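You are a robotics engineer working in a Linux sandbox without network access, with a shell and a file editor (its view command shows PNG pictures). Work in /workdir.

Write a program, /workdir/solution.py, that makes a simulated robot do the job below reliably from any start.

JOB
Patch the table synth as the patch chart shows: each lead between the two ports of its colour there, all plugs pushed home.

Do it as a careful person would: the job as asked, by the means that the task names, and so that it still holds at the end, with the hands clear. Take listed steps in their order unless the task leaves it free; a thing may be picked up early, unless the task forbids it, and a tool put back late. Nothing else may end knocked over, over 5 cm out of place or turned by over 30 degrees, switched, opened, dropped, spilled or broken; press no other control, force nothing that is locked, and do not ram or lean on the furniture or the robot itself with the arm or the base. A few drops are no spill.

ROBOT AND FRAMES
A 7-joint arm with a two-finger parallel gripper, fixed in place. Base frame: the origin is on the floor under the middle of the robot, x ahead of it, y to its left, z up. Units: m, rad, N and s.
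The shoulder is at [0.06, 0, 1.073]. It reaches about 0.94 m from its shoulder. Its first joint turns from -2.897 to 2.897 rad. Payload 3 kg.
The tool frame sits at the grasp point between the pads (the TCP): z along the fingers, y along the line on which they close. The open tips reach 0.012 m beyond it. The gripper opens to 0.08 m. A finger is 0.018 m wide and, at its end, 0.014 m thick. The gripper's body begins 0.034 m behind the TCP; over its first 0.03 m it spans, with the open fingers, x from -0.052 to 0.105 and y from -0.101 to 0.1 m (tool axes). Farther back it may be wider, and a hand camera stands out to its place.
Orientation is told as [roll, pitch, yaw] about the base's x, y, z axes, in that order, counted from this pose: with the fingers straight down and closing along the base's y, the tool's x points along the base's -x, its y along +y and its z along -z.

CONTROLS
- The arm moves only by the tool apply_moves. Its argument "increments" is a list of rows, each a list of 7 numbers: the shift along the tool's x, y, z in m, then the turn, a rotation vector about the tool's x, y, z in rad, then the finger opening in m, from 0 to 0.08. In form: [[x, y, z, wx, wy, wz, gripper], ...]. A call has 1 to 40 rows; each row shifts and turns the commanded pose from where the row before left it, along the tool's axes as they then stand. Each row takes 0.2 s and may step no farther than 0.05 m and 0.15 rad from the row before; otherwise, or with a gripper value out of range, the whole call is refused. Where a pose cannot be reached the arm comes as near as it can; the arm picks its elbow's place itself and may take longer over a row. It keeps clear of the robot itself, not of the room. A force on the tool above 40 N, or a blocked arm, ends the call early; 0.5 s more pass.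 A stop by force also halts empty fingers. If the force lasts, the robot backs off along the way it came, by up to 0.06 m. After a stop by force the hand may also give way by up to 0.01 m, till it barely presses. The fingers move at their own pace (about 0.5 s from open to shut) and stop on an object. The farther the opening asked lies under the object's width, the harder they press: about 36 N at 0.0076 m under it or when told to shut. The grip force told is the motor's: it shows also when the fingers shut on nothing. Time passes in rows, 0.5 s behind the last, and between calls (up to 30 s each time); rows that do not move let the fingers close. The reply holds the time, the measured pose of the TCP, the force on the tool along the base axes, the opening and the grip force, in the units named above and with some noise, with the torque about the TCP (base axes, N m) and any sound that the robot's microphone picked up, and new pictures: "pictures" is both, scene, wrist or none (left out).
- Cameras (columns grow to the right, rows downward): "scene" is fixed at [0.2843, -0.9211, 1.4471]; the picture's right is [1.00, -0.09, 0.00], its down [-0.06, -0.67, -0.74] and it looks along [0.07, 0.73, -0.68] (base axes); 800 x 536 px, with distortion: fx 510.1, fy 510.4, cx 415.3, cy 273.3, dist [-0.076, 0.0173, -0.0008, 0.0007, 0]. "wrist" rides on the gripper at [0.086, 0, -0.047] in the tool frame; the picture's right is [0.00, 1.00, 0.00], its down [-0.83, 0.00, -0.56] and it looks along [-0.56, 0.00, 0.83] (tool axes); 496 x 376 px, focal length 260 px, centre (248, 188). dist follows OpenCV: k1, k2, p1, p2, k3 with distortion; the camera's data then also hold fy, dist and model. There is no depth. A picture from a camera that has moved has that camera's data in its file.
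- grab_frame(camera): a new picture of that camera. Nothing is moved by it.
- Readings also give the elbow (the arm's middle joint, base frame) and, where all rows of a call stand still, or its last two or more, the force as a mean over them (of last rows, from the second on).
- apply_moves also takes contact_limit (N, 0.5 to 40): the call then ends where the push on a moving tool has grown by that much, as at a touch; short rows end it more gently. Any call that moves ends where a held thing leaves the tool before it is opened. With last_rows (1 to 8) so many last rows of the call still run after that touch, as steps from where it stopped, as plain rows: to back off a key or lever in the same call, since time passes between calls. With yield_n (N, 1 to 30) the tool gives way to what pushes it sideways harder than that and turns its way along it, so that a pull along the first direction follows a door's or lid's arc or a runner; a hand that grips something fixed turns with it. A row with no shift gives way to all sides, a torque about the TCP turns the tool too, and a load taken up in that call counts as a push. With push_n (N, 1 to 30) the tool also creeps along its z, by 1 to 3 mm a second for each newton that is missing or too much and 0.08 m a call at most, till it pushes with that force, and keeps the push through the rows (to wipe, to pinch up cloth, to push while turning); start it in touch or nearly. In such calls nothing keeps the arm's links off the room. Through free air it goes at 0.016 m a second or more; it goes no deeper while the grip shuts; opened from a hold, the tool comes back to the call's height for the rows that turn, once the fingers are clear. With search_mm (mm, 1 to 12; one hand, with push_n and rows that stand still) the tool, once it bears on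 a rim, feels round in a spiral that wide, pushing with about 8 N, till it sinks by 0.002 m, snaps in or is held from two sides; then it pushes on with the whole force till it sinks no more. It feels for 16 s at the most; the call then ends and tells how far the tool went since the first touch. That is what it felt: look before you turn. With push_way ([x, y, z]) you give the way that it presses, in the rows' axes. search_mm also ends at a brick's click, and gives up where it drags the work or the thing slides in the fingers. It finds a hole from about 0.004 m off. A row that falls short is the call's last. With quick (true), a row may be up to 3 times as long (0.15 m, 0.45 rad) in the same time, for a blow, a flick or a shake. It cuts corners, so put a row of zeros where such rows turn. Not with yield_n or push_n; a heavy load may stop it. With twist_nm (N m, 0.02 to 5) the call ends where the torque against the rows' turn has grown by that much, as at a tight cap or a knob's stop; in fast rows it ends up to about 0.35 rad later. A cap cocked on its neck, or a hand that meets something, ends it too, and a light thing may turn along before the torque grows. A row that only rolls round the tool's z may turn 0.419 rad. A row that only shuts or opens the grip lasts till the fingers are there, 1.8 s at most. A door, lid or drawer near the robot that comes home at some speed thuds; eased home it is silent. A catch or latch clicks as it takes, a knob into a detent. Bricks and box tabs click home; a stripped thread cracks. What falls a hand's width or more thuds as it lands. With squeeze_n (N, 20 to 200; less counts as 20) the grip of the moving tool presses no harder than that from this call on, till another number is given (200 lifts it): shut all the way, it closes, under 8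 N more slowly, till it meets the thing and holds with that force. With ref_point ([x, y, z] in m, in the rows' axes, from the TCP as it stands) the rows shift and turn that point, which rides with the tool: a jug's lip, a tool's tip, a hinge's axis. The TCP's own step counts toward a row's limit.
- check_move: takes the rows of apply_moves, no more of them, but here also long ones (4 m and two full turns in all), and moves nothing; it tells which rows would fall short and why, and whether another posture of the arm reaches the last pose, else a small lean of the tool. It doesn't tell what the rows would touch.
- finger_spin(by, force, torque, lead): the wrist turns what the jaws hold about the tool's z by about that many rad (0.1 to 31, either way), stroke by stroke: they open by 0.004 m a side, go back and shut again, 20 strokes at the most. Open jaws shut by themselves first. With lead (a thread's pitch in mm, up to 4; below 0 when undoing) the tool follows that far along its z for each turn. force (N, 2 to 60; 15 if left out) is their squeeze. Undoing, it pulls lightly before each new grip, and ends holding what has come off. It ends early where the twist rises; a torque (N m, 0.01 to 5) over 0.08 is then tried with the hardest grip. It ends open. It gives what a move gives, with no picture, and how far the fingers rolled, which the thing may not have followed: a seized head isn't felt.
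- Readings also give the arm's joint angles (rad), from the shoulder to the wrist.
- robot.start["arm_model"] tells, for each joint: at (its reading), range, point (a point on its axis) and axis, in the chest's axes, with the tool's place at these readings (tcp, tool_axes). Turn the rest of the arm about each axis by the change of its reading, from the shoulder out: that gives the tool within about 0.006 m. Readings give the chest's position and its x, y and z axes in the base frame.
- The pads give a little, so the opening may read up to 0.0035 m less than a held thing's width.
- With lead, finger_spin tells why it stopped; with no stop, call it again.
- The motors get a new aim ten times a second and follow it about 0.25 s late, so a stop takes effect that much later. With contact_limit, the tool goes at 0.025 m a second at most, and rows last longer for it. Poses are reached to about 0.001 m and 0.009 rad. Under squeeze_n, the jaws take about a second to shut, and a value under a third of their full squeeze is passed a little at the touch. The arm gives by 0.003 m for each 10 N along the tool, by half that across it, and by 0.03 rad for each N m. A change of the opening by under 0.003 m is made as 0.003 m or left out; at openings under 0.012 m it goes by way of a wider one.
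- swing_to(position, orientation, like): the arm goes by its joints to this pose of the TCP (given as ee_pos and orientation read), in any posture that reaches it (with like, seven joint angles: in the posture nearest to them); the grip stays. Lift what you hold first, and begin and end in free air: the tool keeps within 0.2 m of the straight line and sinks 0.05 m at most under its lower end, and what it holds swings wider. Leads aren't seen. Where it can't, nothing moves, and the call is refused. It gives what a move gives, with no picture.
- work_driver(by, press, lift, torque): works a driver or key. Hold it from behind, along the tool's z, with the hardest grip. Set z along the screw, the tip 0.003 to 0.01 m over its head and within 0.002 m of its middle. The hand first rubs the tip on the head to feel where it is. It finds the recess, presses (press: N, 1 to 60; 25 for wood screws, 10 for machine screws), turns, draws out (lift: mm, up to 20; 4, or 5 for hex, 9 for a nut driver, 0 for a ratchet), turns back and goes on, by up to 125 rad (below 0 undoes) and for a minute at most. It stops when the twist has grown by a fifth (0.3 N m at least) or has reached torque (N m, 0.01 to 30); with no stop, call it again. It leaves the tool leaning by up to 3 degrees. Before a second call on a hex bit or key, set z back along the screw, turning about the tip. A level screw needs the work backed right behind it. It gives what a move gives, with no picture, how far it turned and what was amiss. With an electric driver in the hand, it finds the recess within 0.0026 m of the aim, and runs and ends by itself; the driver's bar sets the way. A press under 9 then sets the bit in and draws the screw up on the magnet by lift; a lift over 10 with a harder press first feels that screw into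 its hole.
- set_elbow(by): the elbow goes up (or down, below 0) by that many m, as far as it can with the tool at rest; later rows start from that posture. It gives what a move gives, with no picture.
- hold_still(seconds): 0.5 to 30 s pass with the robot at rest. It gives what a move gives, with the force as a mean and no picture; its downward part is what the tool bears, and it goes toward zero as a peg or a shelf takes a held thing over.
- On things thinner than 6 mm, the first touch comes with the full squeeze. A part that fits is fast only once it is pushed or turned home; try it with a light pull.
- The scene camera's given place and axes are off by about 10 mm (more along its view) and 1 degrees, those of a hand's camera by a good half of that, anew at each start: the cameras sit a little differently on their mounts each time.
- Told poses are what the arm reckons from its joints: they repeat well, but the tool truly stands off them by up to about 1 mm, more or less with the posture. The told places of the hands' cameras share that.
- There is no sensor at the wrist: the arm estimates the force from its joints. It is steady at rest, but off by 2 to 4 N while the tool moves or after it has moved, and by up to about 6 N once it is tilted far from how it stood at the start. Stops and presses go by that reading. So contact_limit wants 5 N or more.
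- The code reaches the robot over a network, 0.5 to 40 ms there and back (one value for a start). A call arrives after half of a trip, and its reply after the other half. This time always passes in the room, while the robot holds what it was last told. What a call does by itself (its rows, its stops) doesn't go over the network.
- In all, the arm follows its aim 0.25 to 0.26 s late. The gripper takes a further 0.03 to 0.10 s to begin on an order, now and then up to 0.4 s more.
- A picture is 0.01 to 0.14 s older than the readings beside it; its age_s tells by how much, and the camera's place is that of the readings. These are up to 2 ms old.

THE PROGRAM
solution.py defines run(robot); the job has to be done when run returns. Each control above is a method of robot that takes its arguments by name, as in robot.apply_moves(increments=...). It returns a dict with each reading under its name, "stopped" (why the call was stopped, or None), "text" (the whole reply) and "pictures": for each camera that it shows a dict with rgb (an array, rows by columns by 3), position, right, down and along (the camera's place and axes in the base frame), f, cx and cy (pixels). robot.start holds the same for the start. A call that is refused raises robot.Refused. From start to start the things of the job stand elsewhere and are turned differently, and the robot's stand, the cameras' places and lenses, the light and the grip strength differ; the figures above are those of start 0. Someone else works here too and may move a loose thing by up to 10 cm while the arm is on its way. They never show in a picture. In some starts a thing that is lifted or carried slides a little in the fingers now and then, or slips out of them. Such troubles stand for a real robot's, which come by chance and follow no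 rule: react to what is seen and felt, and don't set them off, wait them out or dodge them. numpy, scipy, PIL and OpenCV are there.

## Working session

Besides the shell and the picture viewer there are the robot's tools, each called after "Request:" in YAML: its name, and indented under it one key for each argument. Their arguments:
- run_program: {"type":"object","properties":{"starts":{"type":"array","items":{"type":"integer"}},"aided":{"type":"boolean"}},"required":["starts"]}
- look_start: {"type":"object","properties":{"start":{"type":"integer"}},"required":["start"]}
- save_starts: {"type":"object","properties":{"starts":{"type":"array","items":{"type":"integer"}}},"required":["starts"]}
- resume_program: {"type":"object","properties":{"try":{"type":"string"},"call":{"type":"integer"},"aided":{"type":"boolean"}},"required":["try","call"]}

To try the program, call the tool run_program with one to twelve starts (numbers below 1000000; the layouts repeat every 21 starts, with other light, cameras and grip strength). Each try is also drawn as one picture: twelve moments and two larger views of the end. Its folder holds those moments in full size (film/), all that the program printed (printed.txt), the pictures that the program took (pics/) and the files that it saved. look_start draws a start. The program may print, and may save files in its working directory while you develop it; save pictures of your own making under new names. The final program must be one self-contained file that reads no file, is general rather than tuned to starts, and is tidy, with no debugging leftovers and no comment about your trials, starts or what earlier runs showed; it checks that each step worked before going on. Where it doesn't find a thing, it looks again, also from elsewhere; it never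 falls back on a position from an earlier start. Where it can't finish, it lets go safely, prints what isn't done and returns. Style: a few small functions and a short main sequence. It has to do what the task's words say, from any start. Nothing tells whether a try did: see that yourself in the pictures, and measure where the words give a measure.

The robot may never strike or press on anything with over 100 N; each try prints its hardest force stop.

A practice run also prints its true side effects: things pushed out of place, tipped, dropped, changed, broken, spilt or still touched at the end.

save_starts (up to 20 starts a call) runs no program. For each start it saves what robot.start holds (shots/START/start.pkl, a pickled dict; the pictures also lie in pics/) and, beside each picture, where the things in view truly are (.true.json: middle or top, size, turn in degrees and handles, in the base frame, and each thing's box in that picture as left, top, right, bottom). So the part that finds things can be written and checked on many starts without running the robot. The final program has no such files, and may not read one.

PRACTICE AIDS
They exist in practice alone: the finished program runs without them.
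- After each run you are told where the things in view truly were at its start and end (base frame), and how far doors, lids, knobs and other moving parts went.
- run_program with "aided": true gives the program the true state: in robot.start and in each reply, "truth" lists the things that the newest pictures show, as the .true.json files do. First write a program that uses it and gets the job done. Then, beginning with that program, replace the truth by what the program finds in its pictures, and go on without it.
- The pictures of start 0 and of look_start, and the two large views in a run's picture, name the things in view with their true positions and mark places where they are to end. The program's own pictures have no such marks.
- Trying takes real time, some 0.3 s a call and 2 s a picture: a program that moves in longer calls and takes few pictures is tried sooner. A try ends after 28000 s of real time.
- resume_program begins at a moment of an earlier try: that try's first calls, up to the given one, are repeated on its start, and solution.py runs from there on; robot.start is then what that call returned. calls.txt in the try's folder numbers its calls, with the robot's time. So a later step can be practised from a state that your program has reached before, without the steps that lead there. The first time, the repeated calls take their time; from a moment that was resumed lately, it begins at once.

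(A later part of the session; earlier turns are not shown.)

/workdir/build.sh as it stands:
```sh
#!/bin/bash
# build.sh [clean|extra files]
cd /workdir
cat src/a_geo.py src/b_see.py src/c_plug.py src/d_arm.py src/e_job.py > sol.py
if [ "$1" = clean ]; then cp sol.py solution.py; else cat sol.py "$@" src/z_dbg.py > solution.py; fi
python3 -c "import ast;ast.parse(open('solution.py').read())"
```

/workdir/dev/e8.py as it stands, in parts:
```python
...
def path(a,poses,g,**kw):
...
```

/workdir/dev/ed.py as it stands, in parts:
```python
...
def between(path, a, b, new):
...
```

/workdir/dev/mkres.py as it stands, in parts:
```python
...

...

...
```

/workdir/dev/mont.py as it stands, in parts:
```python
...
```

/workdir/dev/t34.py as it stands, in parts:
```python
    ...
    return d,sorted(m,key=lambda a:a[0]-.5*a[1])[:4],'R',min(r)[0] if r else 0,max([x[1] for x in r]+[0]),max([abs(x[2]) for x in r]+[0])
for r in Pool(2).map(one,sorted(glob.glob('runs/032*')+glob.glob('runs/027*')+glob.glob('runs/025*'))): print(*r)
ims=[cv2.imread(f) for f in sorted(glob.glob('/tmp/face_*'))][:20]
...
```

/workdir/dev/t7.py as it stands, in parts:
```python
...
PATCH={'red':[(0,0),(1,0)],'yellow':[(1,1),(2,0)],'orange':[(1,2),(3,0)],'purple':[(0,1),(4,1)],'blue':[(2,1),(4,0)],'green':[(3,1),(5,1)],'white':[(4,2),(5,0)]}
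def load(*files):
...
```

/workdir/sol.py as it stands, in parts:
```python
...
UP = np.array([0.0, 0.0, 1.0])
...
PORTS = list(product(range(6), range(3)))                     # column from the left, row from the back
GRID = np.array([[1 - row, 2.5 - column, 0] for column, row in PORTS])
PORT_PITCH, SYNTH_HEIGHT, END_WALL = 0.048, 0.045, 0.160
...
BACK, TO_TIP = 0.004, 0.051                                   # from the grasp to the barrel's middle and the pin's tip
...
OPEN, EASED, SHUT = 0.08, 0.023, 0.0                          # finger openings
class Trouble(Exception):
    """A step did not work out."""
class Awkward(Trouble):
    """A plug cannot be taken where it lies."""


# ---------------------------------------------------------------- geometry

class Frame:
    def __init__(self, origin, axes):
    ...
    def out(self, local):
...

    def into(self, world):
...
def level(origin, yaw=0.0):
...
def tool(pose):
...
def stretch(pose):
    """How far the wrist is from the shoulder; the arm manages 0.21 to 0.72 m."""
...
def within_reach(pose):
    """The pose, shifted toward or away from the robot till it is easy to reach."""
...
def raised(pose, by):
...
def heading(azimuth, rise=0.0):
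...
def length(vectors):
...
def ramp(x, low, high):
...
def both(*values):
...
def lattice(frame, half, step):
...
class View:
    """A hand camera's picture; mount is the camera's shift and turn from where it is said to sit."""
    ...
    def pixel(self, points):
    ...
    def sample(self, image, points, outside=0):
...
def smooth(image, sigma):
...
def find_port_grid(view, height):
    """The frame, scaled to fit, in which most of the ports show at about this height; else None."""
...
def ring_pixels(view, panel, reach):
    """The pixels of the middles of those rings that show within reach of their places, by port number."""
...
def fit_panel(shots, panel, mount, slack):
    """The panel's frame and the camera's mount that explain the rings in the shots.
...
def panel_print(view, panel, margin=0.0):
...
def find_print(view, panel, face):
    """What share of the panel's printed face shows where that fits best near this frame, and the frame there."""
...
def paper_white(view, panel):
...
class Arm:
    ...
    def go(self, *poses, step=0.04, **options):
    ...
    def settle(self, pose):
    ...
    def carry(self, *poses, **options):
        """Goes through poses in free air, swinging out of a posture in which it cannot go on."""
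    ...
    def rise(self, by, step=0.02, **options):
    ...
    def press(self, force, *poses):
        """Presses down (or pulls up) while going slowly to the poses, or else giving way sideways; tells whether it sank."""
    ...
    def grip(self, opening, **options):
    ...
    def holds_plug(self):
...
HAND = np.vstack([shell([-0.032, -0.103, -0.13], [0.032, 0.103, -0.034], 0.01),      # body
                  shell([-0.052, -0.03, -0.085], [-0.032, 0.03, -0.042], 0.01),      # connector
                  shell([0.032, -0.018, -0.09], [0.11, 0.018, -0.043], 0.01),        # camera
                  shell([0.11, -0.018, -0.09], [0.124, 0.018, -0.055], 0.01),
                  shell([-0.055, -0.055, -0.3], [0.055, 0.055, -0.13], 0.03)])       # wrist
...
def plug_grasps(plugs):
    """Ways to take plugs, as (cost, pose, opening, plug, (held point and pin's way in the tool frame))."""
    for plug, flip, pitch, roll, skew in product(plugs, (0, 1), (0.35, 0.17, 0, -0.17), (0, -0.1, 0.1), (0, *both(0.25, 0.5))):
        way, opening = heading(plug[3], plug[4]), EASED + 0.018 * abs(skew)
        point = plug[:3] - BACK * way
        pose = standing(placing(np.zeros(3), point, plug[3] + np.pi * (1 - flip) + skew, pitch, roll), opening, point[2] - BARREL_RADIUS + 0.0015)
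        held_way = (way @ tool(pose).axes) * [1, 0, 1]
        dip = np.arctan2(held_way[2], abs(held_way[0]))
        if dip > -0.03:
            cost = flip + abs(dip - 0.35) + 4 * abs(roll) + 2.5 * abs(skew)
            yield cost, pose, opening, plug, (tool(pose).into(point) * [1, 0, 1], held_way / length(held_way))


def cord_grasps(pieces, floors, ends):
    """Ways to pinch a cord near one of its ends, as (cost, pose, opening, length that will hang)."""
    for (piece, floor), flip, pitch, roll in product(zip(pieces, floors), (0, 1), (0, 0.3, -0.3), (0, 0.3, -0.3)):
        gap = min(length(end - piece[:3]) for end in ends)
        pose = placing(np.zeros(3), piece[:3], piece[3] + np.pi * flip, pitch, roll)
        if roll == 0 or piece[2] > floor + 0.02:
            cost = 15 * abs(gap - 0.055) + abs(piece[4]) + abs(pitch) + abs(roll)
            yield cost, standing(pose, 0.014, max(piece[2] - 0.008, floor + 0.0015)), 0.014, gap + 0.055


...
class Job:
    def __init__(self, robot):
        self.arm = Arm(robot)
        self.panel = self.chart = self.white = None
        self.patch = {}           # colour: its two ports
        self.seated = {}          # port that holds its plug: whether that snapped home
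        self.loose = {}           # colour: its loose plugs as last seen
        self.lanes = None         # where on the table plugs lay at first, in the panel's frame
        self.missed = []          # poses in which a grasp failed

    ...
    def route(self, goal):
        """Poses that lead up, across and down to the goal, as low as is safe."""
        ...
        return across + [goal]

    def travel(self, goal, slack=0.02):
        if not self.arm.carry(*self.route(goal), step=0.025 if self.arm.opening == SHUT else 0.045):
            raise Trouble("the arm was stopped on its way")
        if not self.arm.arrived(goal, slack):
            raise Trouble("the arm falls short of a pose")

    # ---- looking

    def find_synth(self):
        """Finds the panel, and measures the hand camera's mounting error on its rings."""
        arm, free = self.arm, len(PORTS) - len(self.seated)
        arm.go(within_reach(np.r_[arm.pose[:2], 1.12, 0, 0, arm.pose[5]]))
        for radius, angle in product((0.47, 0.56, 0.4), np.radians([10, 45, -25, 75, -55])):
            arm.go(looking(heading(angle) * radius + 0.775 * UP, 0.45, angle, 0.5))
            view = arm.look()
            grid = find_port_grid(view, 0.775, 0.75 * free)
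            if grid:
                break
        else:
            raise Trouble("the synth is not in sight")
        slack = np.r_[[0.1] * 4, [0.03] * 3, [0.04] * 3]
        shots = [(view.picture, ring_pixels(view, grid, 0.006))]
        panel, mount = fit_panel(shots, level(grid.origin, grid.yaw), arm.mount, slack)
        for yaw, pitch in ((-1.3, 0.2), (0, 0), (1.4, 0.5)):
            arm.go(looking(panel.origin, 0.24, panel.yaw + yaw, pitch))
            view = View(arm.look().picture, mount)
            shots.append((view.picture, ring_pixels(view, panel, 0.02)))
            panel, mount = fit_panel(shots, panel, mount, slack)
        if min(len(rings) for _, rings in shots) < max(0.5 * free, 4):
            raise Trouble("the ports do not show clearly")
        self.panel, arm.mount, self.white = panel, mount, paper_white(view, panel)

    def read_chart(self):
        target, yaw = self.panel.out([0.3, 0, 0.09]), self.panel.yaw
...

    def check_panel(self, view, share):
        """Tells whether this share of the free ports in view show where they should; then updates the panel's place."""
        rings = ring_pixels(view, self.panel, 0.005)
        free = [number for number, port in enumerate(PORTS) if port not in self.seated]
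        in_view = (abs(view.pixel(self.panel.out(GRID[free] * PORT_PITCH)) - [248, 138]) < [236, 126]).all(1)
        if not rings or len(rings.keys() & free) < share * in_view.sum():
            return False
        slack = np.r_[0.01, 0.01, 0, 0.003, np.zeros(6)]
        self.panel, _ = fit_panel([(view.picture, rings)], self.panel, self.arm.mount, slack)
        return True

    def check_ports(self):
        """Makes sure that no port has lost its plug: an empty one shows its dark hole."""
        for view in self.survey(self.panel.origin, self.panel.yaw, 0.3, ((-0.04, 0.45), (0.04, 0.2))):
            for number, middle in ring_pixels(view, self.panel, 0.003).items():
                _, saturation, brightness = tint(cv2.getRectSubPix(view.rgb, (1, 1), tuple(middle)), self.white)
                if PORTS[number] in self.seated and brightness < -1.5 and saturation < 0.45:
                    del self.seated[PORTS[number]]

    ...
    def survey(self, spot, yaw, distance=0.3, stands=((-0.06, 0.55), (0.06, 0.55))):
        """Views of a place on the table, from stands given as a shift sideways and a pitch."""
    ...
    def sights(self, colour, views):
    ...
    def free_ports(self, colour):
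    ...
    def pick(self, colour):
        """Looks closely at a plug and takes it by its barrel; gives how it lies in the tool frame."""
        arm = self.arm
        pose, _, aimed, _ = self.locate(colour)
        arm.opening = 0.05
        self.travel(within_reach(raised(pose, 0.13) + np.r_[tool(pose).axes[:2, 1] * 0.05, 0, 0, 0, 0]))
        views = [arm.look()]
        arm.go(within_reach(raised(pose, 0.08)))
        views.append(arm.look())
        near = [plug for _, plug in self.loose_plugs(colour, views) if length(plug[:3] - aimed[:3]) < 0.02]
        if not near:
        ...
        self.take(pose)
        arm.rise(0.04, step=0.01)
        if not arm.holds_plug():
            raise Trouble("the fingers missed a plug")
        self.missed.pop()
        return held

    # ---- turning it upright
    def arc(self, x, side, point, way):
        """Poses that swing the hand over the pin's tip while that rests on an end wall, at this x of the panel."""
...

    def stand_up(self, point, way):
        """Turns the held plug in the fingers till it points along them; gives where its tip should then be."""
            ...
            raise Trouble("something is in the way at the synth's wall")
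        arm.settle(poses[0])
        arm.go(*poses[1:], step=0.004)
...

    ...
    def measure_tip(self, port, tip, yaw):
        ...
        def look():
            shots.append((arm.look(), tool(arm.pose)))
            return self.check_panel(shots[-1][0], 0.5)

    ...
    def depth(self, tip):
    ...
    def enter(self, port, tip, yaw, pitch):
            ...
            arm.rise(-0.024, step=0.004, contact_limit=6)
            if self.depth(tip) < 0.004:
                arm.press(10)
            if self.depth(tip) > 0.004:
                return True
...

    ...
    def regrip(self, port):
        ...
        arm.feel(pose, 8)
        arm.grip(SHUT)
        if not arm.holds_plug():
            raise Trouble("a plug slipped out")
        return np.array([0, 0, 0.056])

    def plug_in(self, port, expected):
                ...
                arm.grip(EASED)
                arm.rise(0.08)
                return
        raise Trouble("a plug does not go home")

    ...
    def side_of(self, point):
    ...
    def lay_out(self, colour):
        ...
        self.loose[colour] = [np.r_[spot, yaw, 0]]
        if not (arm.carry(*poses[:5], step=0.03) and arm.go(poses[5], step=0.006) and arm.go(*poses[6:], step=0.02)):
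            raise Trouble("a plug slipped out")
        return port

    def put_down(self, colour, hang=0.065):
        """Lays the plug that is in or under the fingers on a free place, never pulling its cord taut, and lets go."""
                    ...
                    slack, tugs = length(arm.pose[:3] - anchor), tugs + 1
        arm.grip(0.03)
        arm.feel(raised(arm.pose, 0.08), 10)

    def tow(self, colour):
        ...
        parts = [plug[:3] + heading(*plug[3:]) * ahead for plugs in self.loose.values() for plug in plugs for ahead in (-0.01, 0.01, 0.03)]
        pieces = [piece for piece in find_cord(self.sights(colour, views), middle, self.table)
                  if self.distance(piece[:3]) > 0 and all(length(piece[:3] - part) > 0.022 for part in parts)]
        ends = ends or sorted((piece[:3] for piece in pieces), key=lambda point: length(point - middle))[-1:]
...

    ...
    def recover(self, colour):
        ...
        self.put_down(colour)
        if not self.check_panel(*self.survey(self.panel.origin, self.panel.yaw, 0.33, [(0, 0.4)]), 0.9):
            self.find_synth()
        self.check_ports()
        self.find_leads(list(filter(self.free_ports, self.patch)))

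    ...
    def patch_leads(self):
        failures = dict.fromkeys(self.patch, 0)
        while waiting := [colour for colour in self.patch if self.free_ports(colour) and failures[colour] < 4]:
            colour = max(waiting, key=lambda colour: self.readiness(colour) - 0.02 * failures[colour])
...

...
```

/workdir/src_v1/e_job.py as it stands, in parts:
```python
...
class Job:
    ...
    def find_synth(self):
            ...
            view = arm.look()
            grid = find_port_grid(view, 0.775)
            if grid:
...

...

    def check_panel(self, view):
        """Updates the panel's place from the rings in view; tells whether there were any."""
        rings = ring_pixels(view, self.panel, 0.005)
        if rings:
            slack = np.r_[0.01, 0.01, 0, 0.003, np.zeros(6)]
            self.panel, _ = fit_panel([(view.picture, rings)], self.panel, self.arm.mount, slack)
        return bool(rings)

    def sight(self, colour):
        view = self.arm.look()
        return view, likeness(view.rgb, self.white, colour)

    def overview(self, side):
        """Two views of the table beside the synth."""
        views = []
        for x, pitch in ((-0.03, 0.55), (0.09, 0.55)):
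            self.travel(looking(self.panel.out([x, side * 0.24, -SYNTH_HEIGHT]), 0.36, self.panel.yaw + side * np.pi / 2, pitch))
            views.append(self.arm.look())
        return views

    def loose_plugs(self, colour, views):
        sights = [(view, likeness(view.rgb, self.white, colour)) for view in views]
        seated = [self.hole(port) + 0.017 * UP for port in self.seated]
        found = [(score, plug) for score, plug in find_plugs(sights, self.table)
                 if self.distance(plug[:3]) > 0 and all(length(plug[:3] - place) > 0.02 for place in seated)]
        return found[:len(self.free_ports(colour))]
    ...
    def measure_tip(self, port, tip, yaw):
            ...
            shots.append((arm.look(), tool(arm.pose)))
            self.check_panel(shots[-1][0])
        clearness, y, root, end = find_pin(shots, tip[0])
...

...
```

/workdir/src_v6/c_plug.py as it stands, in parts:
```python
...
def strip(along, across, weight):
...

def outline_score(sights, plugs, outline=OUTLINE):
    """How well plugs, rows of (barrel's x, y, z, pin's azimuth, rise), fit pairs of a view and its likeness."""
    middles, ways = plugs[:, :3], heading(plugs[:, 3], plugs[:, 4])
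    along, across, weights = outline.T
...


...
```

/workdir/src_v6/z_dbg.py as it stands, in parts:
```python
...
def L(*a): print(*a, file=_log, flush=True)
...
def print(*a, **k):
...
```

```bash
cd /workdir && ls runs/033_start47 && grep "snap\|contact" runs/033_start47/log.txt | cut -c1-200
```

```text
001_end.pkl
calls.txt
film
film.png
log.txt
pics
printed.txt
solution.py
summary.txt
x_a_scene.png
x_a_wrist.png
x_b1_scene.png
x_b1_wrist.png
x_b2_scene.png
x_b2_wrist.png
x_b3_scene.png
x_b3_wrist.png
x_b4_scene.png
x_b4_wrist.png
x_b5_scene.png
x_b5_wrist.png
x_c_scene.png
x_c_wrist.png
snap a [ 0.5435  0.3278  0.792   0.005  -0.248  -0.675 ] [-0.6, 0.9, 0.1] [-0.09, -0.11, -0.05] 0.0131
snap b1 [ 0.5435  0.3271  0.852   0.004   0.001  -0.677 ] [0.2, -0.1, 0.3] [-0.05, -0.02, -0.32] 0.0131
snap b2 [ 0.5286  0.2551  0.8535 -0.004   0.168   0.264 ] [1.5, 2.0, 1.0] [0.02, 0.24, -0.15] 0.0131
   3 {'contact_limit': 10, 'squeeze_n': 20} [0.5154, 0.2069, 0.8514] [0.0, 0.288, 0.916] F [-0.4, 2.1, -0.9] 0.0131  stopped in row 13: the force on the tool changed by as much as was asked; t
snap b3 [0.5154 0.2069 0.8514 0.     0.288  0.916 ] [-0.4, 2.1, -0.9] [0.14, 0.07, -0.28] 0.0131
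   5 {'contact_limit': 10, 'squeeze_n': 20} [0.4855, 0.1935, 0.8491] [0.0, 0.403, 1.531] F [1.8, 4.9, -2.1] 0.0131  stopped in row 11: the force on the tool changed by as much as was asked; t
snap b4 [0.4855 0.1935 0.8491 0.     0.403  1.531 ] [1.8, 4.9, -2.1] [-0.05, 0.15, -0.31] 0.0131
   7 {'contact_limit': 10, 'squeeze_n': 20} [0.471, 0.1876, 0.8339] [-0.007, 0.447, 1.805] F [-0.4, 6.0, -1.5] 0.0131  stopped in row 8: the force on the tool changed by as much as was asked; th
snap b5 [ 0.471   0.1876  0.8339 -0.007   0.447   1.805 ] [-0.4, 6.0, -1.5] [0.05, 0.04, -0.21] 0.0131
   10 {'contact_limit': 10} [0.4782, 0.196, 0.8988] [-0.012, 0.414, 1.609] F [0.3, 7.8, -6.0] 0.0304  stopped in row 14: the force on the tool changed by as much as was asked; t
snap c [ 0.4782  0.196   0.8988 -0.012   0.414   1.609 ] [0.3, 7.8, -6.0] [0.12, -0.01, -0.44] 0.0304
```

```bash
cd /workdir && cat > dev/xs.py <<'E'
import sys,cv2,numpy as np
d=sys.argv[1]; out=[]
for n in sys.argv[2:]:
    s=cv2.imread(f'{d}/x_{n}_scene.png'); w=cv2.imread(f'{d}/x_{n}_wrist.png')
    s=cv2.resize(s,(561,376)); cv2.putText(w,n,(5,18),0,0.6,(255,0,255),2); out.append(w)
while len(out)%3: out.append(out[0]*0)
cv2.imwrite('v/a.png',np.vstack([np.hstack(out[i:i+3]) for i in range(0,len(out),3)]))
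E
python3 dev/xs.py runs/033_start47 a b1 b2 b3 b5 c
```

```text
(no output)
```

View /workdir/v/a.png

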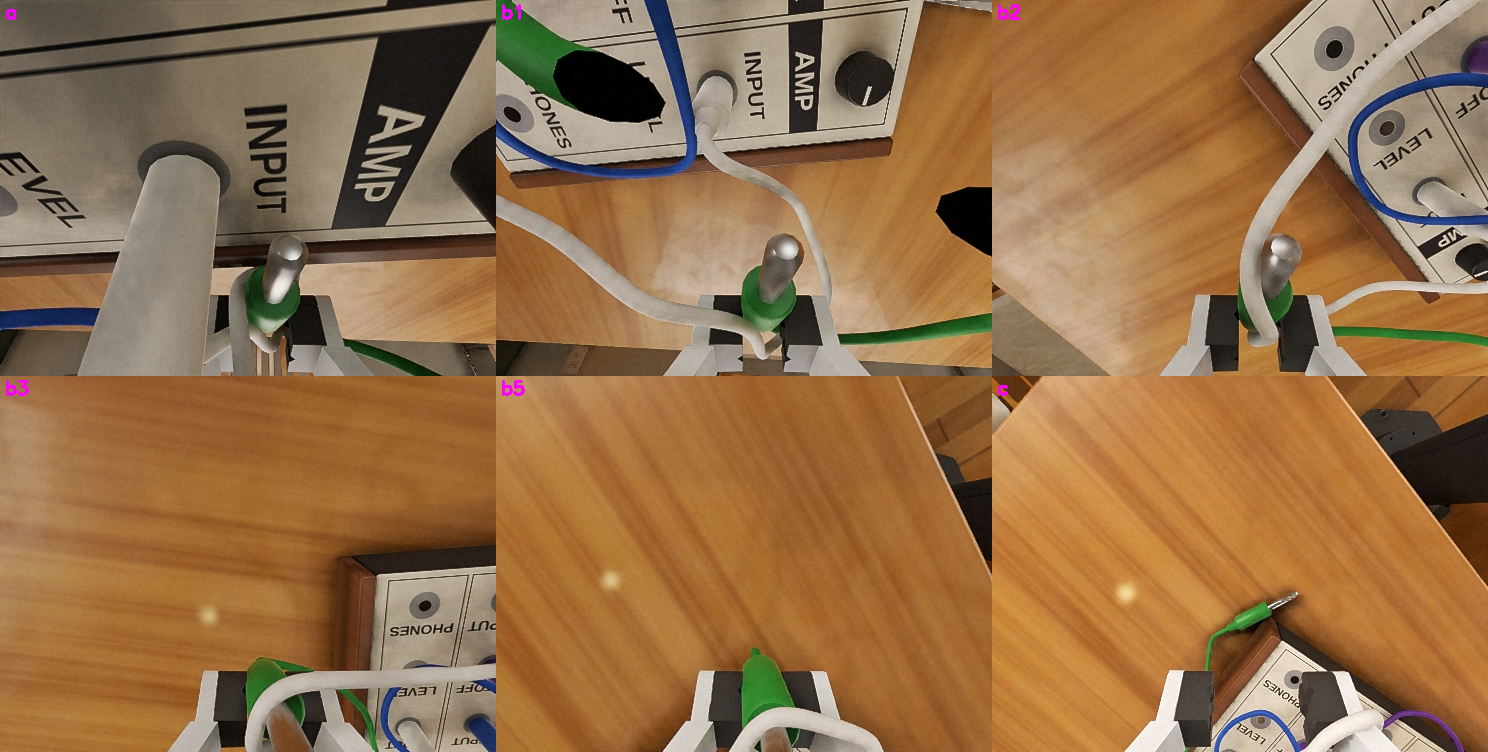

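View /workdir/runs/033_start47/x_c_scene.png

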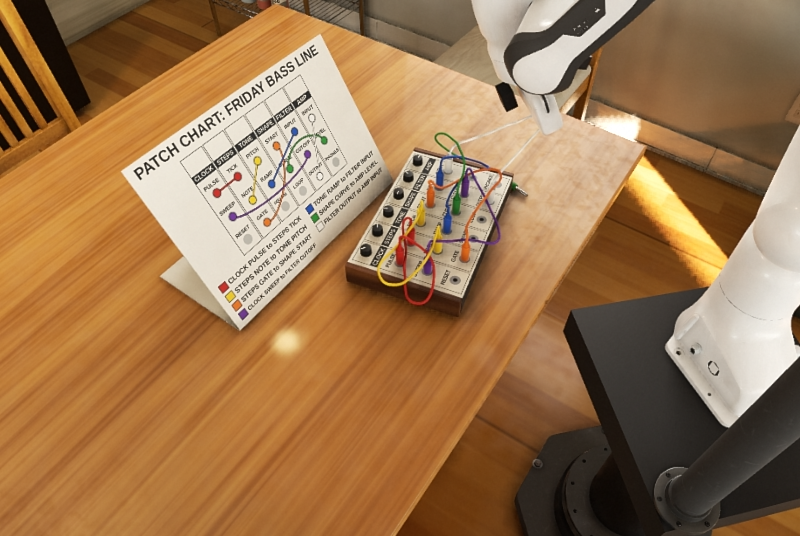

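```bash
cd /workdir && cat > /tmp/e2.py <<'E'
import sys; sys.path.insert(0,'dev'); from ed import *
sub(g,'''    """A plug cannot be taken where it lies."""
''','''    """A plug cannot be taken where it lies."""


class Snared(Exception):
    """A cord holds the hand, so that any further move would drag the synth."""
''')
sub(e,'''    # ---- looking

''','''    def come_free(self):
        """Rises out of the cords' reach by feel; a loop that has caught on a pad is slackened and drawn off sideways."""
        arm = self.arm
        for aside in [(0, 0), (0, 0.12), (0, -0.12), (0.12, 0), (-0.12, 0), (0, 0.15), (0, -0.15)]:
            high = level(np.r_[arm.pose[:2], self.table + 0.3], arm.pose[5]).out([*aside, 0])
            if arm.feel(within_reach(np.r_[high, 0, 0, arm.pose[5]]), 10):
                return
            slack = self.panel.out(np.clip(self.panel.into(arm.pose[:3]), [0, -0.09, 0.13], [0, 0.09, 0.13]))
            arm.feel(np.r_[slack, 0, 0, arm.pose[5]], 14)
        raise Snared

    # ---- looking

''')
sub(e,'''        arm.grip(0.03)
        arm.feel(raised(arm.pose, 0.08), 10)
''','''        arm.grip(0.04)
        self.come_free()
''')
E
python3 /tmp/e2.py; cat > dev/b4.py <<'E'
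def snap(job, name):
    for cam in ('scene', 'wrist'):
        cv2.imwrite(f'x_{name}_{cam}.png', np.asarray(job.arm.robot.r.grab_frame(camera=cam)['pictures'][cam]['rgb'])[..., ::-1])
    L('snap', name, job.arm.pose, job.arm.reading['force'], job.arm.reading['moment'], job.arm.reading['gripper_width'])
def body(job):
    arm = job.arm; arm.opening = SHUT; _S['colour'] = 'green'
    job.landing = lambda *a: (0, (3, 1), np.array([0.4635, 0.1621, 0.7276]))
    feel = arm.feel; n = [0]
    def c2(*a, **k):
        r = feel(*a, **k); n[0] += 1; snap(job, f'b{n[0]}'); return r
    arm.feel = c2
    job.put_down('green')
    snap(job, 'c')
E
python3 dev/mkres.py runs/032_start47/169_pick.pkl dev/b4.py && ./build.sh dev/xr.py
```

```text
(no output)
```

Request:
resume_program:
  try: "032_start47"
  call: 809
  aided: true

```text
start 47: the program ran to its end; ended at 1651 s after 21 calls; force stops 0; side effects: none; picture: runs/034_start47/film.png
truly, at the start (base frame, m): red lead middle [0.052, 0.727, 0.734]; red plug middle [0.111, 0.62, 0.737], turned 162.0 degrees; red plug middle [0.135, 0.639, 0.737], turned -86.0 degrees; yellow lead middle [0.483, 0.042, 0.733]; yellow plug middle [0.386, 0.118, 0.737], turned -145.0 degrees; yellow plug middle [0.413, 0.143, 0.737], turned 92.0 degrees; orange lead middle [-0.035, 0.592, 0.734]; orange plug middle [0.019, 0.481, 0.737], turned 35.0 degrees; orange plug middle [0.048, 0.502, 0.737], turned 36.0 degrees; purple lead middle [0.62, 0.193, 0.734]; purple plug middle [0.54, 0.29, 0.737], turned -145.0 degrees; purple plug middle [0.57, 0.302, 0.737], turned -147.0 degrees; blue lead middle [0.087, 0.734, 0.734]; blue plug middle [0.191, 0.667, 0.737], turned -117.0 degrees; blue plug middle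 [0.204, 0.7, 0.737], turned -114.0 degrees; green lead middle [-0.025, 0.634, 0.734]
truly, at the end (base frame, m): red lead middle [0.262, 0.46, 0.804]; red plug middle [0.286, 0.477, 0.782], turned -87.0 degrees; red plug middle [0.326, 0.451, 0.781], turned 145.0 degrees; yellow lead middle [0.282, 0.459, 0.817]; yellow plug middle [0.367, 0.425, 0.781], turned -154.0 degrees; yellow plug middle [0.3, 0.41, 0.782], turned 146.0 degrees; orange lead middle [0.375, 0.339, 0.827]; orange plug middle [0.407, 0.399, 0.781], turned 153.0 degrees; orange plug middle [0.275, 0.37, 0.781], turned 178.0 degrees; purple lead middle [0.333, 0.345, 0.8]; purple plug middle [0.26, 0.436, 0.781], turned -2.0 degrees; purple plug middle [0.422, 0.333, 0.781], turned -33.0 degrees; blue lead middle [0.437, 0.34, 0.809]; blue plug middle [0.448, 0.374, 0.782], turned 143.0 degrees; blue plug middle [0.341, 0.385, 0.781], turned -169.0 degrees; green lead middle [0.485, 0.324, 0.805]
```

```bash
cd /workdir; grep "snap\|contact" runs/034_start47/log.txt | cut -c1-200; python3 dev/xs.py runs/034_start47 $(ls runs/034_start47 | grep -o "x_.*_wrist" | sed 's/x_//; s/_wrist//')
```

```text
   3 {'contact_limit': 10, 'squeeze_n': 20} [0.5153, 0.2074, 0.8517] [0.0, 0.286, 0.923] F [-0.3, 5.3, -1.6] 0.0131  stopped in row 12: the force on the tool changed by as much as was asked; t
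   5 {'contact_limit': 10, 'squeeze_n': 20} [0.4844, 0.1932, 0.8485] [-0.006, 0.398, 1.534] F [0.3, 5.2, -1.3] 0.0131  stopped in row 11: the force on the tool changed by as much as was asked; t
   7 {'contact_limit': 10, 'squeeze_n': 20} [0.4707, 0.1884, 0.835] [-0.004, 0.449, 1.805] F [-0.3, 5.4, -2.8] 0.0128  stopped in row 8: the force on the tool changed by as much as was asked; th
   10 {'contact_limit': 10} [0.4783, 0.1964, 0.8923] [-0.011, 0.288, 1.609] F [-0.8, 6.8, -2.6] 0.0403  stopped in row 13: the force on the tool changed by as much as was asked; t
snap b1 [ 0.4783  0.1964  0.8923 -0.011   0.288   1.609 ] [-0.8, 6.8, -2.6] [0.08, -0.08, -0.36] 0.0403
snap b2 [0.384  0.3229 0.9045 0.009  0.     1.621 ] [2.0, 1.2, 0.3] [0.09, 0.04, 0.01] 0.04
snap b3 [ 0.2647  0.3173  1.0274  0.005  -0.009   1.621 ] [1.2, 0.2, -0.2] [0.18, 0.18, -0.19] 0.04
snap c [ 0.2647  0.3173  1.0274  0.005  -0.009   1.621 ] [1.2, 0.2, -0.2] [0.18, 0.18, -0.19] 0.04
```

View /workdir/v/a.png

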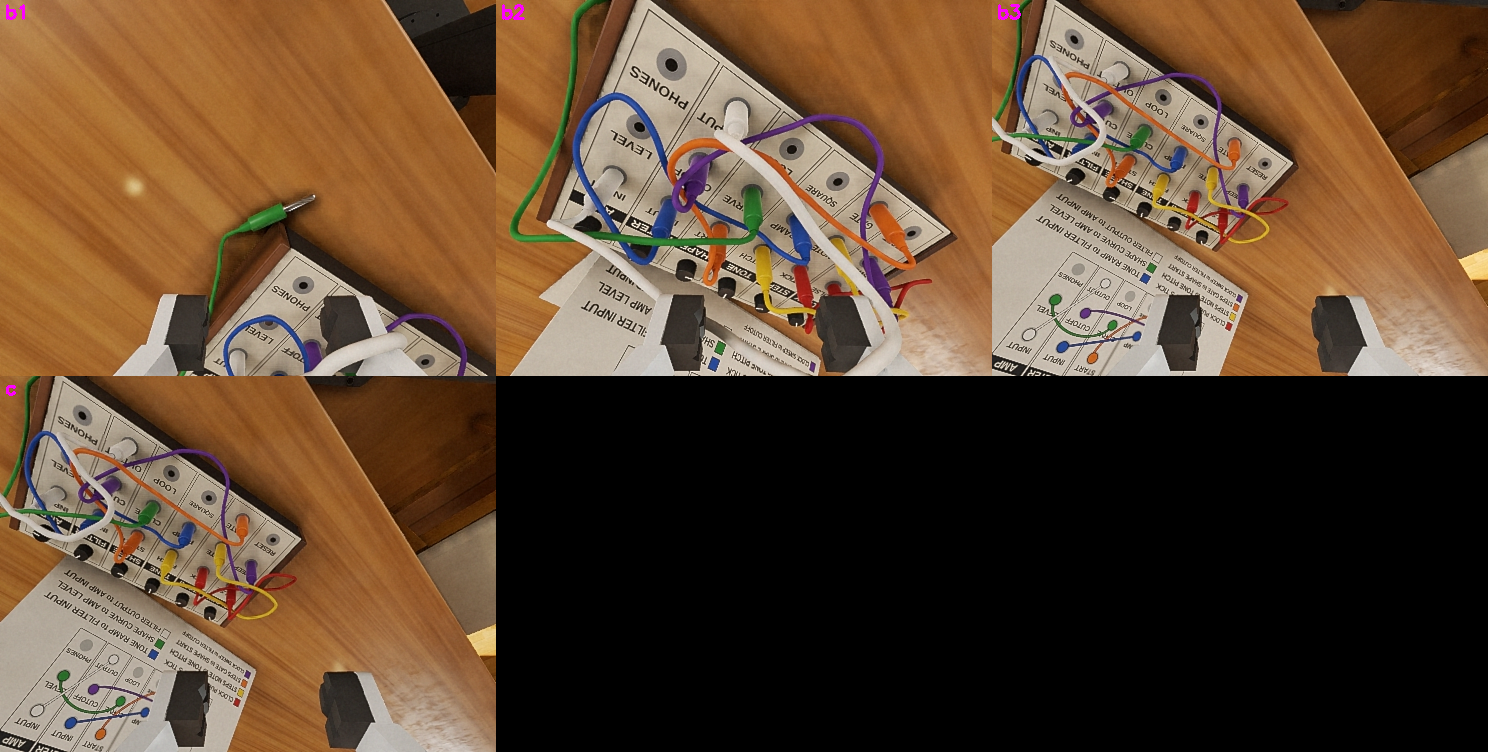

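```bash
cd /workdir && cat > /tmp/e3.py <<'E'
import sys; sys.path.insert(0,'dev'); from ed import *
between(c,'def find_cord(','    fits = []\n    while len(left)','''def cord_points(sights, middle, table, half):
    """The places over the table round a middle where all views show something thin, the clearest first."""
    floor = lattice(level([*middle[:2], table]), (half, half), 0.003).reshape(-1, 3)
    points = floor + np.arange(0.002, 0.14, 0.003)[:, None, None] * UP
    shown = np.min([view.sample(smooth(like, 1) - smooth(like, 6), points) for view, like in sights], 0)
    return points[shown > 0.15][np.argsort(-shown[shown > 0.15])]


def find_cord(sights, middle, table):
    """Short stretches of a cord that three views show round a place, as rows like a plug's."""
    points = left = cord_points(sights, middle, table, 0.18)
''')
E
python3 /tmp/e3.py; ./build.sh; cat > dev/t35.py <<'E'
import sys,re,os,collections; sys.path.insert(0,'dev')
from t7 import *
res=[]
for d in sorted(glob.glob('runs/032*')+glob.glob('runs/027*')+glob.glob('runs/025*')):
    pics=[]
    for l in open(d+'/log.txt'):
        if l.startswith('  pic'): pics.append(l.split()[1])
        if l.startswith('< loose_plugs [[') and 'locate' in pics[-1]:
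            j,V,ps=load(*[f'{d}/{p}.pkl' for p in pics[-2:]])
            S={c:j.sights(c,V) for c in PATCH if not j.free_ports(c)}
            for m in re.findall(r', \[([-\d. e]+)\]',l):
                plug=np.array(m.split(),float); pt=plug[:3]-BACK*heading(*plug[3:])
                n={c:int((cord_points(s,pt,j.table,0.015)[:,2]>j.table+0.02).sum()) for c,s in S.items()}
                c=max(n,key=n.get) if n else None
                res.append((n.get(c,0),c,d,pics[-2],pt,V if n.get(c,0) else None))
print(len(res)); res=sorted([r for r in res if r[0]],key=lambda r:-r[0]); print([(r[0],r[1]) for r in res])
out=[]
for n,c,d,p,pt,V in res[:24]:
    row=[]
    for v in V:
        im=v.rgb.copy(); q=v.pixel(np.array([pt,pt+0.13*UP])).astype(int); cv2.line(im,tuple(q[0].tolist()),tuple(q[1].tolist()),(255,0,255),1)
        x,y=np.clip(q[0],100,[396,276]); row.append(im[y-100:y+100,x-100:x+100])
    im=np.hstack(row); cv2.putText(im,f'{n} {c} {d[5:]} {p[:3]}',(3,12),0,0.45,(0,255,255)); out.append(im)
while len(out)%4: out.append(out[0]*0)
cv2.imwrite('v/a.png',np.vstack([np.hstack(out[i:i+4]) for i in range(0,len(out),4)])[...,::-1])
E
time python3 dev/t35.py
```

```text
473
[(367, 'white'), (210, 'white'), (27, 'white'), (22, 'yellow'), (20, 'yellow'), (16, 'yellow'), (16, 'white'), (15, 'white'), (15, 'white'), (14, 'green'), (14, 'yellow'), (14, 'yellow'), (12, 'white'), (12, 'purple'), (12, 'white'), (11, 'white'), (11, 'yellow'), (10, 'white'), (10, 'white'), (9, 'white'), (9, 'yellow'), (8, 'white'), (8, 'white'), (8, 'white'), (7, 'white'), (7, 'white'), (6, 'white'), (6, 'white'), (6, 'white'), (6, 'white'), (6, 'white'), (6, 'white'), (6, 'white'), (6, 'yellow'), (5, 'yellow'), (5, 'purple'), (5, 'white'), (4, 'white'), (4, 'white'), (4, 'yellow'), (4, 'white'),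 (3, 'white'), (3, 'yellow'), (3, 'white'), (3, 'white'), (3, 'yellow'), (2, 'white'), (2, 'white'), (2, 'white'), (2, 'white'), (2, 'white'), (2, 'white'), (2, 'white'), (1, 'yellow'), (1, 'white'), (1, 'yellow'), (1, 'purple'), (1, 'yellow'), (1, 'yellow'), (1, 'white'), (1, 'white')]
real	0m50.462s
user	0m48.491s
sys	0m2.995s
```

View /workdir/v/a.png

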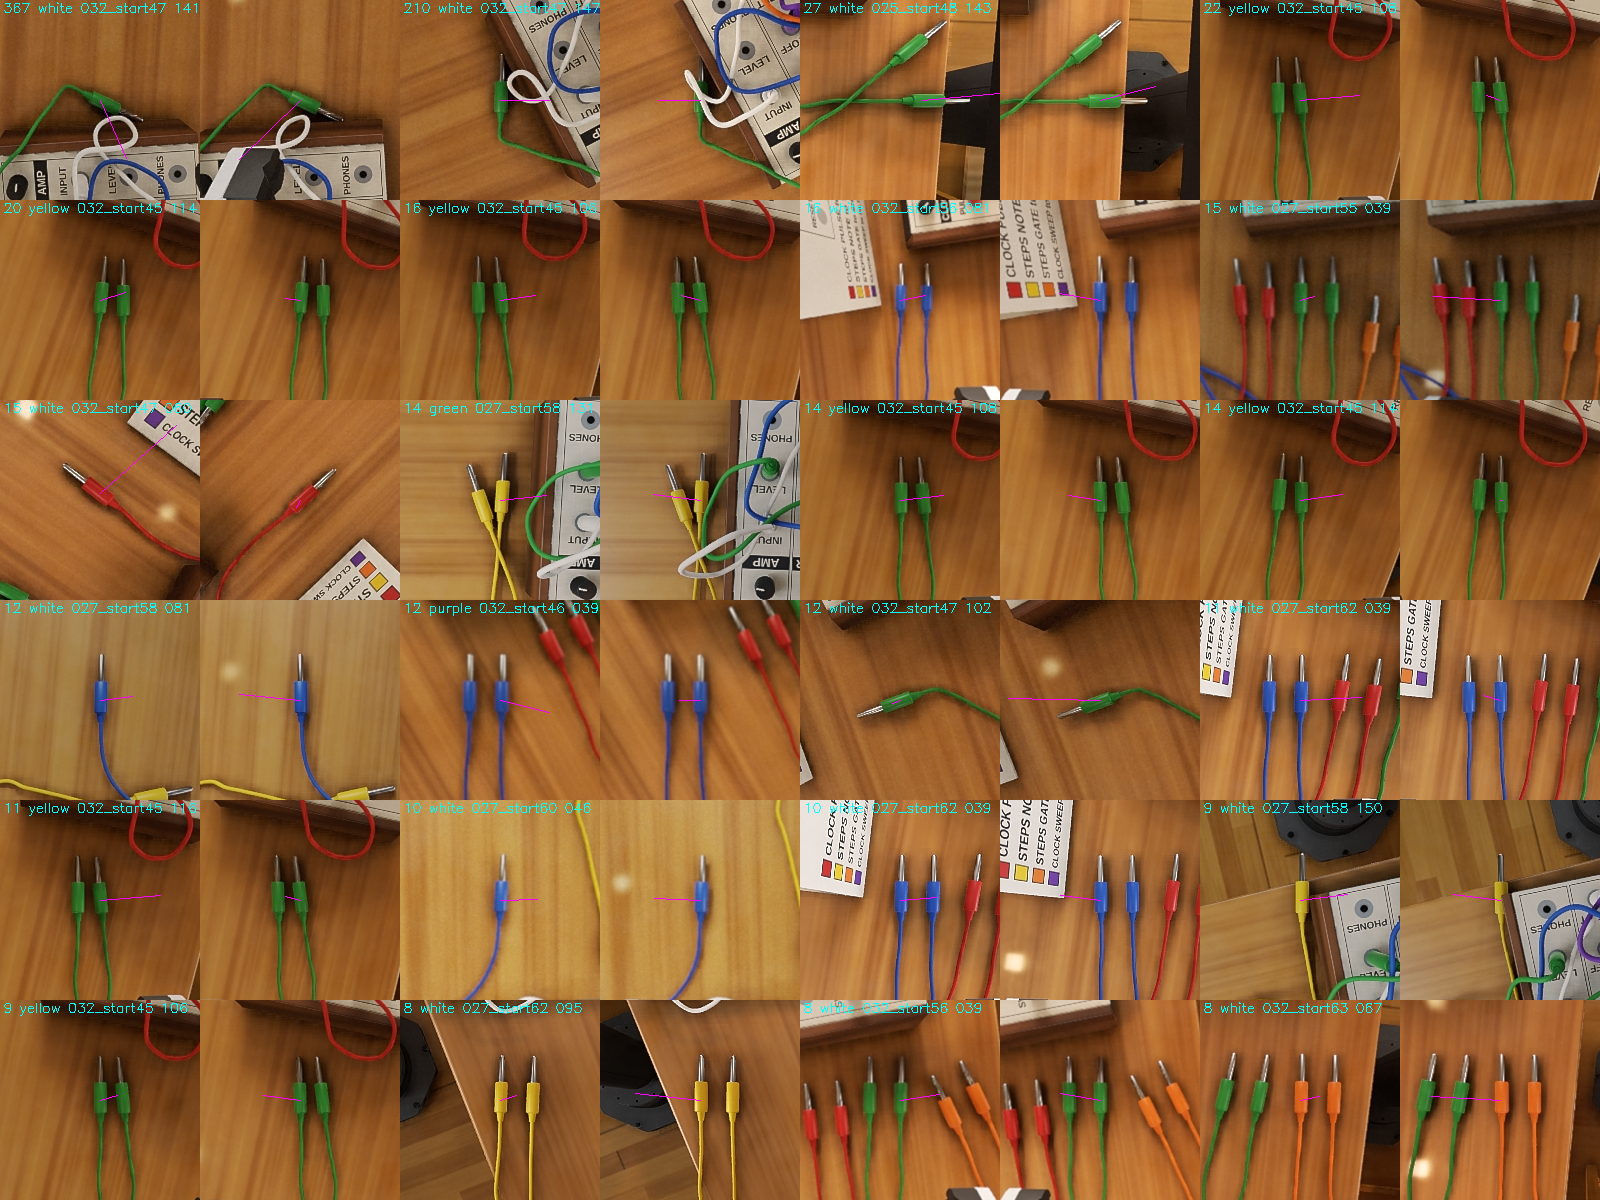

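```bash
cd /workdir && R=runs/032_start47; python3 dev/mont.py v/a.png 3 1 $R/166*.pkl $R/168*.pkl $R/169*.pkl
```

```text
(no output)
```

View /workdir/v/a.png

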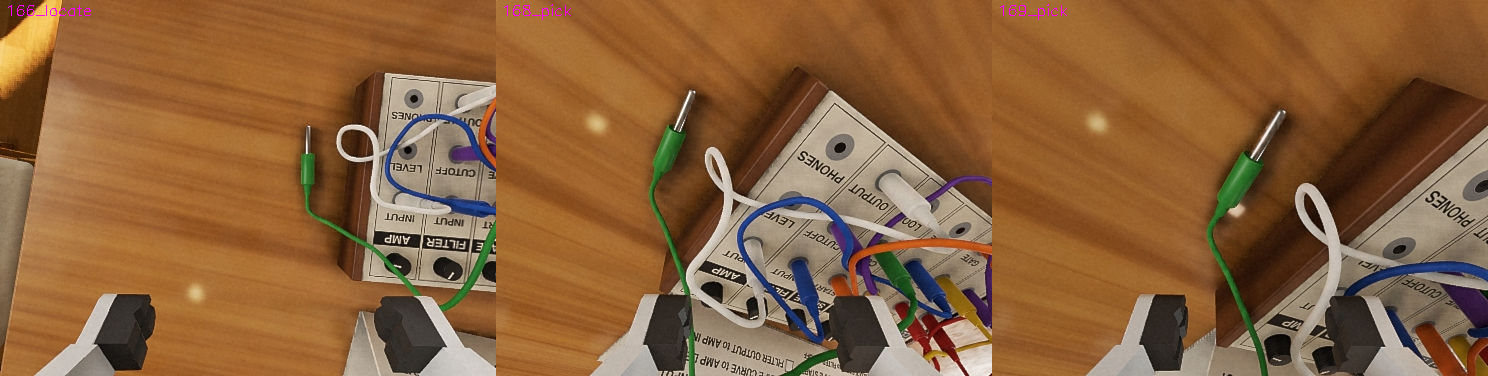

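```bash
cd /workdir && cp src_v6/c_plug.py src/c_plug.py && cat > /tmp/e4.py <<'E'
import sys; sys.path.insert(0,'dev'); from ed import *
# panel tracking
sub(e,"        self.panel = self.chart = self.white = None\n","        self.panel = self.chart = None\n        self.face = self.white = None     # the panel's print and the colour of its paper\n")
sub(e,"        arm, free = self.arm, len(PORTS) - len(self.seated)\n","        arm = self.arm\n")
sub(e,"find_port_grid(view, 0.775, 0.75 * free)","find_port_grid(view, 0.775)")
sub(e,"< max(0.5 * free, 4):","< len(PORTS) / 2:")
sub(e,'''        self.panel, arm.mount, self.white = panel, mount, paper_white(view, panel)
''','''        self.panel, arm.mount, self.white = panel, mount, paper_white(view, panel)
        self.face = panel_print(View(shots[2][0], mount), panel)
''')
between(e,"    def check_panel(","    def check_ports(",'''    def check_panel(self, view):
        """Tells whether the panel shows where it should; then updates its place from the free ports' rings."""
        rings = ring_pixels(view, self.panel, 0.005)
        free = [number for number, port in enumerate(PORTS) if port not in self.seated]
        in_view = (abs(view.pixel(self.panel.out(GRID[free] * PORT_PITCH)) - [248, 138]) < [236, 126]).all(1)
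        if not rings or len(rings.keys() & free) < in_view.sum() / 2:
            fit, panel = find_print(view, self.panel, self.face)
            if fit < 0.15 or length(panel.origin - self.panel.origin) > 0.005:
                return False
        slack = np.r_[0.01, 0.01, 0, 0.003, np.zeros(6)]
        self.panel, _ = fit_panel([(view.picture, rings)], self.panel, self.arm.mount, slack)
        return True

    def track_synth(self):
        """Finds the panel anew by its print, in case it has been moved."""
        for distance in (0.36, 0.44):
            view, = self.survey(self.panel.origin, self.panel.yaw, distance, [(0, 0.4)])
            fit, panel = find_print(view, self.panel, self.face)
            if fit > 0.35:
                self.panel = panel
                self.check_panel(view)
                return
        raise Trouble("the synth is not in sight")

''')
sub(e,"self.check_panel(shots[-1][0], 0.5)","self.check_panel(shots[-1][0])")
sub(e,'''        if not self.check_panel(*self.survey(self.panel.origin, self.panel.yaw, 0.33, [(0, 0.4)]), 0.9):
            self.find_synth()
''','''        self.track_synth()
''')
# guards
sub(e,'''        if not self.arm.carry(*self.route(goal), step=0.025 if self.arm.opening == SHUT else 0.045):
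''','''        """Goes to the goal; with a lead in the hand it goes by feel, in case a cord has caught."""
        pace = dict(step=0.025, contact_limit=12) if self.arm.opening == SHUT else dict(step=0.045)
        if not self.arm.carry(*self.route(goal), **pace):
''')
sub(e,'''        if not (arm.carry(*poses[:5], step=0.03) and arm.go(poses[5], step=0.006) and arm.go(*poses[6:], step=0.02)):
            raise Trouble("a plug slipped out")
''','''        if not (arm.carry(poses[0], step=0.03, contact_limit=12) and arm.carry(*poses[1:5], step=0.03)
                and arm.go(poses[5], step=0.006) and arm.go(*poses[6:], step=0.02)):
            raise Trouble("a lead caught or slipped out")
''')
sub(e,'''                arm.rise(0.08)
                return
''','''                arm.rise(0.06)
                return self.come_free()
''')
# slips
sub(e,'''            if self.depth(tip) < 0.004:
                arm.press(10)
''','''            if not arm.holds_plug():
                raise Trouble("a plug slipped out")
            if self.depth(tip) < 0.004:
                arm.press(10)
''')
sub(e,'''        arm.grip(SHUT)
        if not arm.holds_plug():
            raise Trouble("a plug slipped out")
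''','''        arm.grip(SHUT)
        if not arm.holds_plug():
            arm.grip(EASED)
            raise Trouble("a plug slipped out")
''')
# stand-up
between(e,"    def stand_up(","        arm.settle(poses[0])",'''    def meet_wall(self, side, point, way):
        """Lowers the held plug in front of a free stretch of an end wall; gives the arc that turns it there."""
        here, rated = self.panel.into(self.arm.pose[:3]), []
        for x in np.arange(-0.055, 0.12, 0.007):
            poses = self.arc(x, side, point, way)
            room = min(self.distance(tool(pose).out(HAND)).min() for pose in poses[:6:2])
            if room > 0.004:
                rated.append((abs(x - here[0]) + 0.3 * ramp(room, 0.022, 0.004) + 0.2 * ramp(stretch(poses[-1]), 0.28, 0.21), x, poses))
        while rated and self.arm.holds_plug():
            _, x, poses = min(rated)
            self.travel(raised(poses[0], 0.07))
            if self.arm.feel(poses[0], 8):
                return poses
            rated = [rating for rating in rated if abs(rating[1] - x) > 0.03]
        raise Trouble("there is no room to turn a plug")

    def stand_up(self, point, way):
        """Turns the held plug in the fingers till it points along them; gives where its tip should then be."""
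        arm, side = self.arm, self.side_of(self.arm.pose)
        poses = self.meet_wall(side, point, way)
''')
# pairs
sub(d,'''        if dip > -0.03:
''','''        if dip > -0.03 and all(other is plug or length(other[:3] - plug[:3]) > 0.022 for other in plugs):
''')
sub(c,'''

def outline_score(''','''BESIDE_CORD = strip((-0.03, 0.031), both(0.004, 0.006, 0.008, 0.01, 0.012), 1)


def outline_score(''')
sub(d,'''def cord_grasps(pieces, floors, ends):
    """Ways to pinch a cord near one of its ends, as (cost, pose, opening, length that will hang)."""''','''def cord_grasps(pieces, floors, ends, sights):
    """Ways to pinch a single strand of a cord near one of its ends, as (cost, pose, opening, length that will hang)."""''')
sub(d,'''+ abs(piece[4]) + abs(pitch) + abs(roll)
''','''+ abs(piece[4]) + abs(pitch) + abs(roll) + 20 * outline_score(sights, piece[None], BESIDE_CORD)[0]
''')
sub(e,'''        pieces = [piece for piece in find_cord(self.sights(colour, views), middle, self.table)
''','''        sights = self.sights(colour, views)
        pieces = [piece for piece in find_cord(sights, middle, self.table)
''')
sub(e,"cord_grasps(pieces, floors, ends)","cord_grasps(pieces, floors, ends, sights)")
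sub(e,"failures[colour] < 4","failures[colour] < 5")
E
python3 /tmp/e4.py; ./build.sh; sed -n 14,20p src/c_plug.py;  python3 dev/t32.py runs/025_start53/091 runs/027_start58/050 runs/027_start59/092 runs/027_start59/127 runs/027_start61/106 runs/032_start45/125 runs/032_start47/078 runs/032_start47/156 runs/032_start79/101 runs/032_start79/143 runs/032_start79/168 runs/032_start79/189
```

```text
                     strip((-0.023, -0.0185), both(0.0062, 0.0075), -0.15),
                     strip((-0.030, -0.019), both(0.0007), 0.15)])
CORD = np.vstack([strip((-0.011, 0.012), both(0.0007), 1), strip((-0.011, 0.012), both(0.004, 0.006), -1)])
BESIDE_CORD = strip((-0.03, 0.031), both(0.004, 0.006, 0.008, 0.01, 0.012), 1)


def outline_score(sights, plugs, outline=OUTLINE):
```

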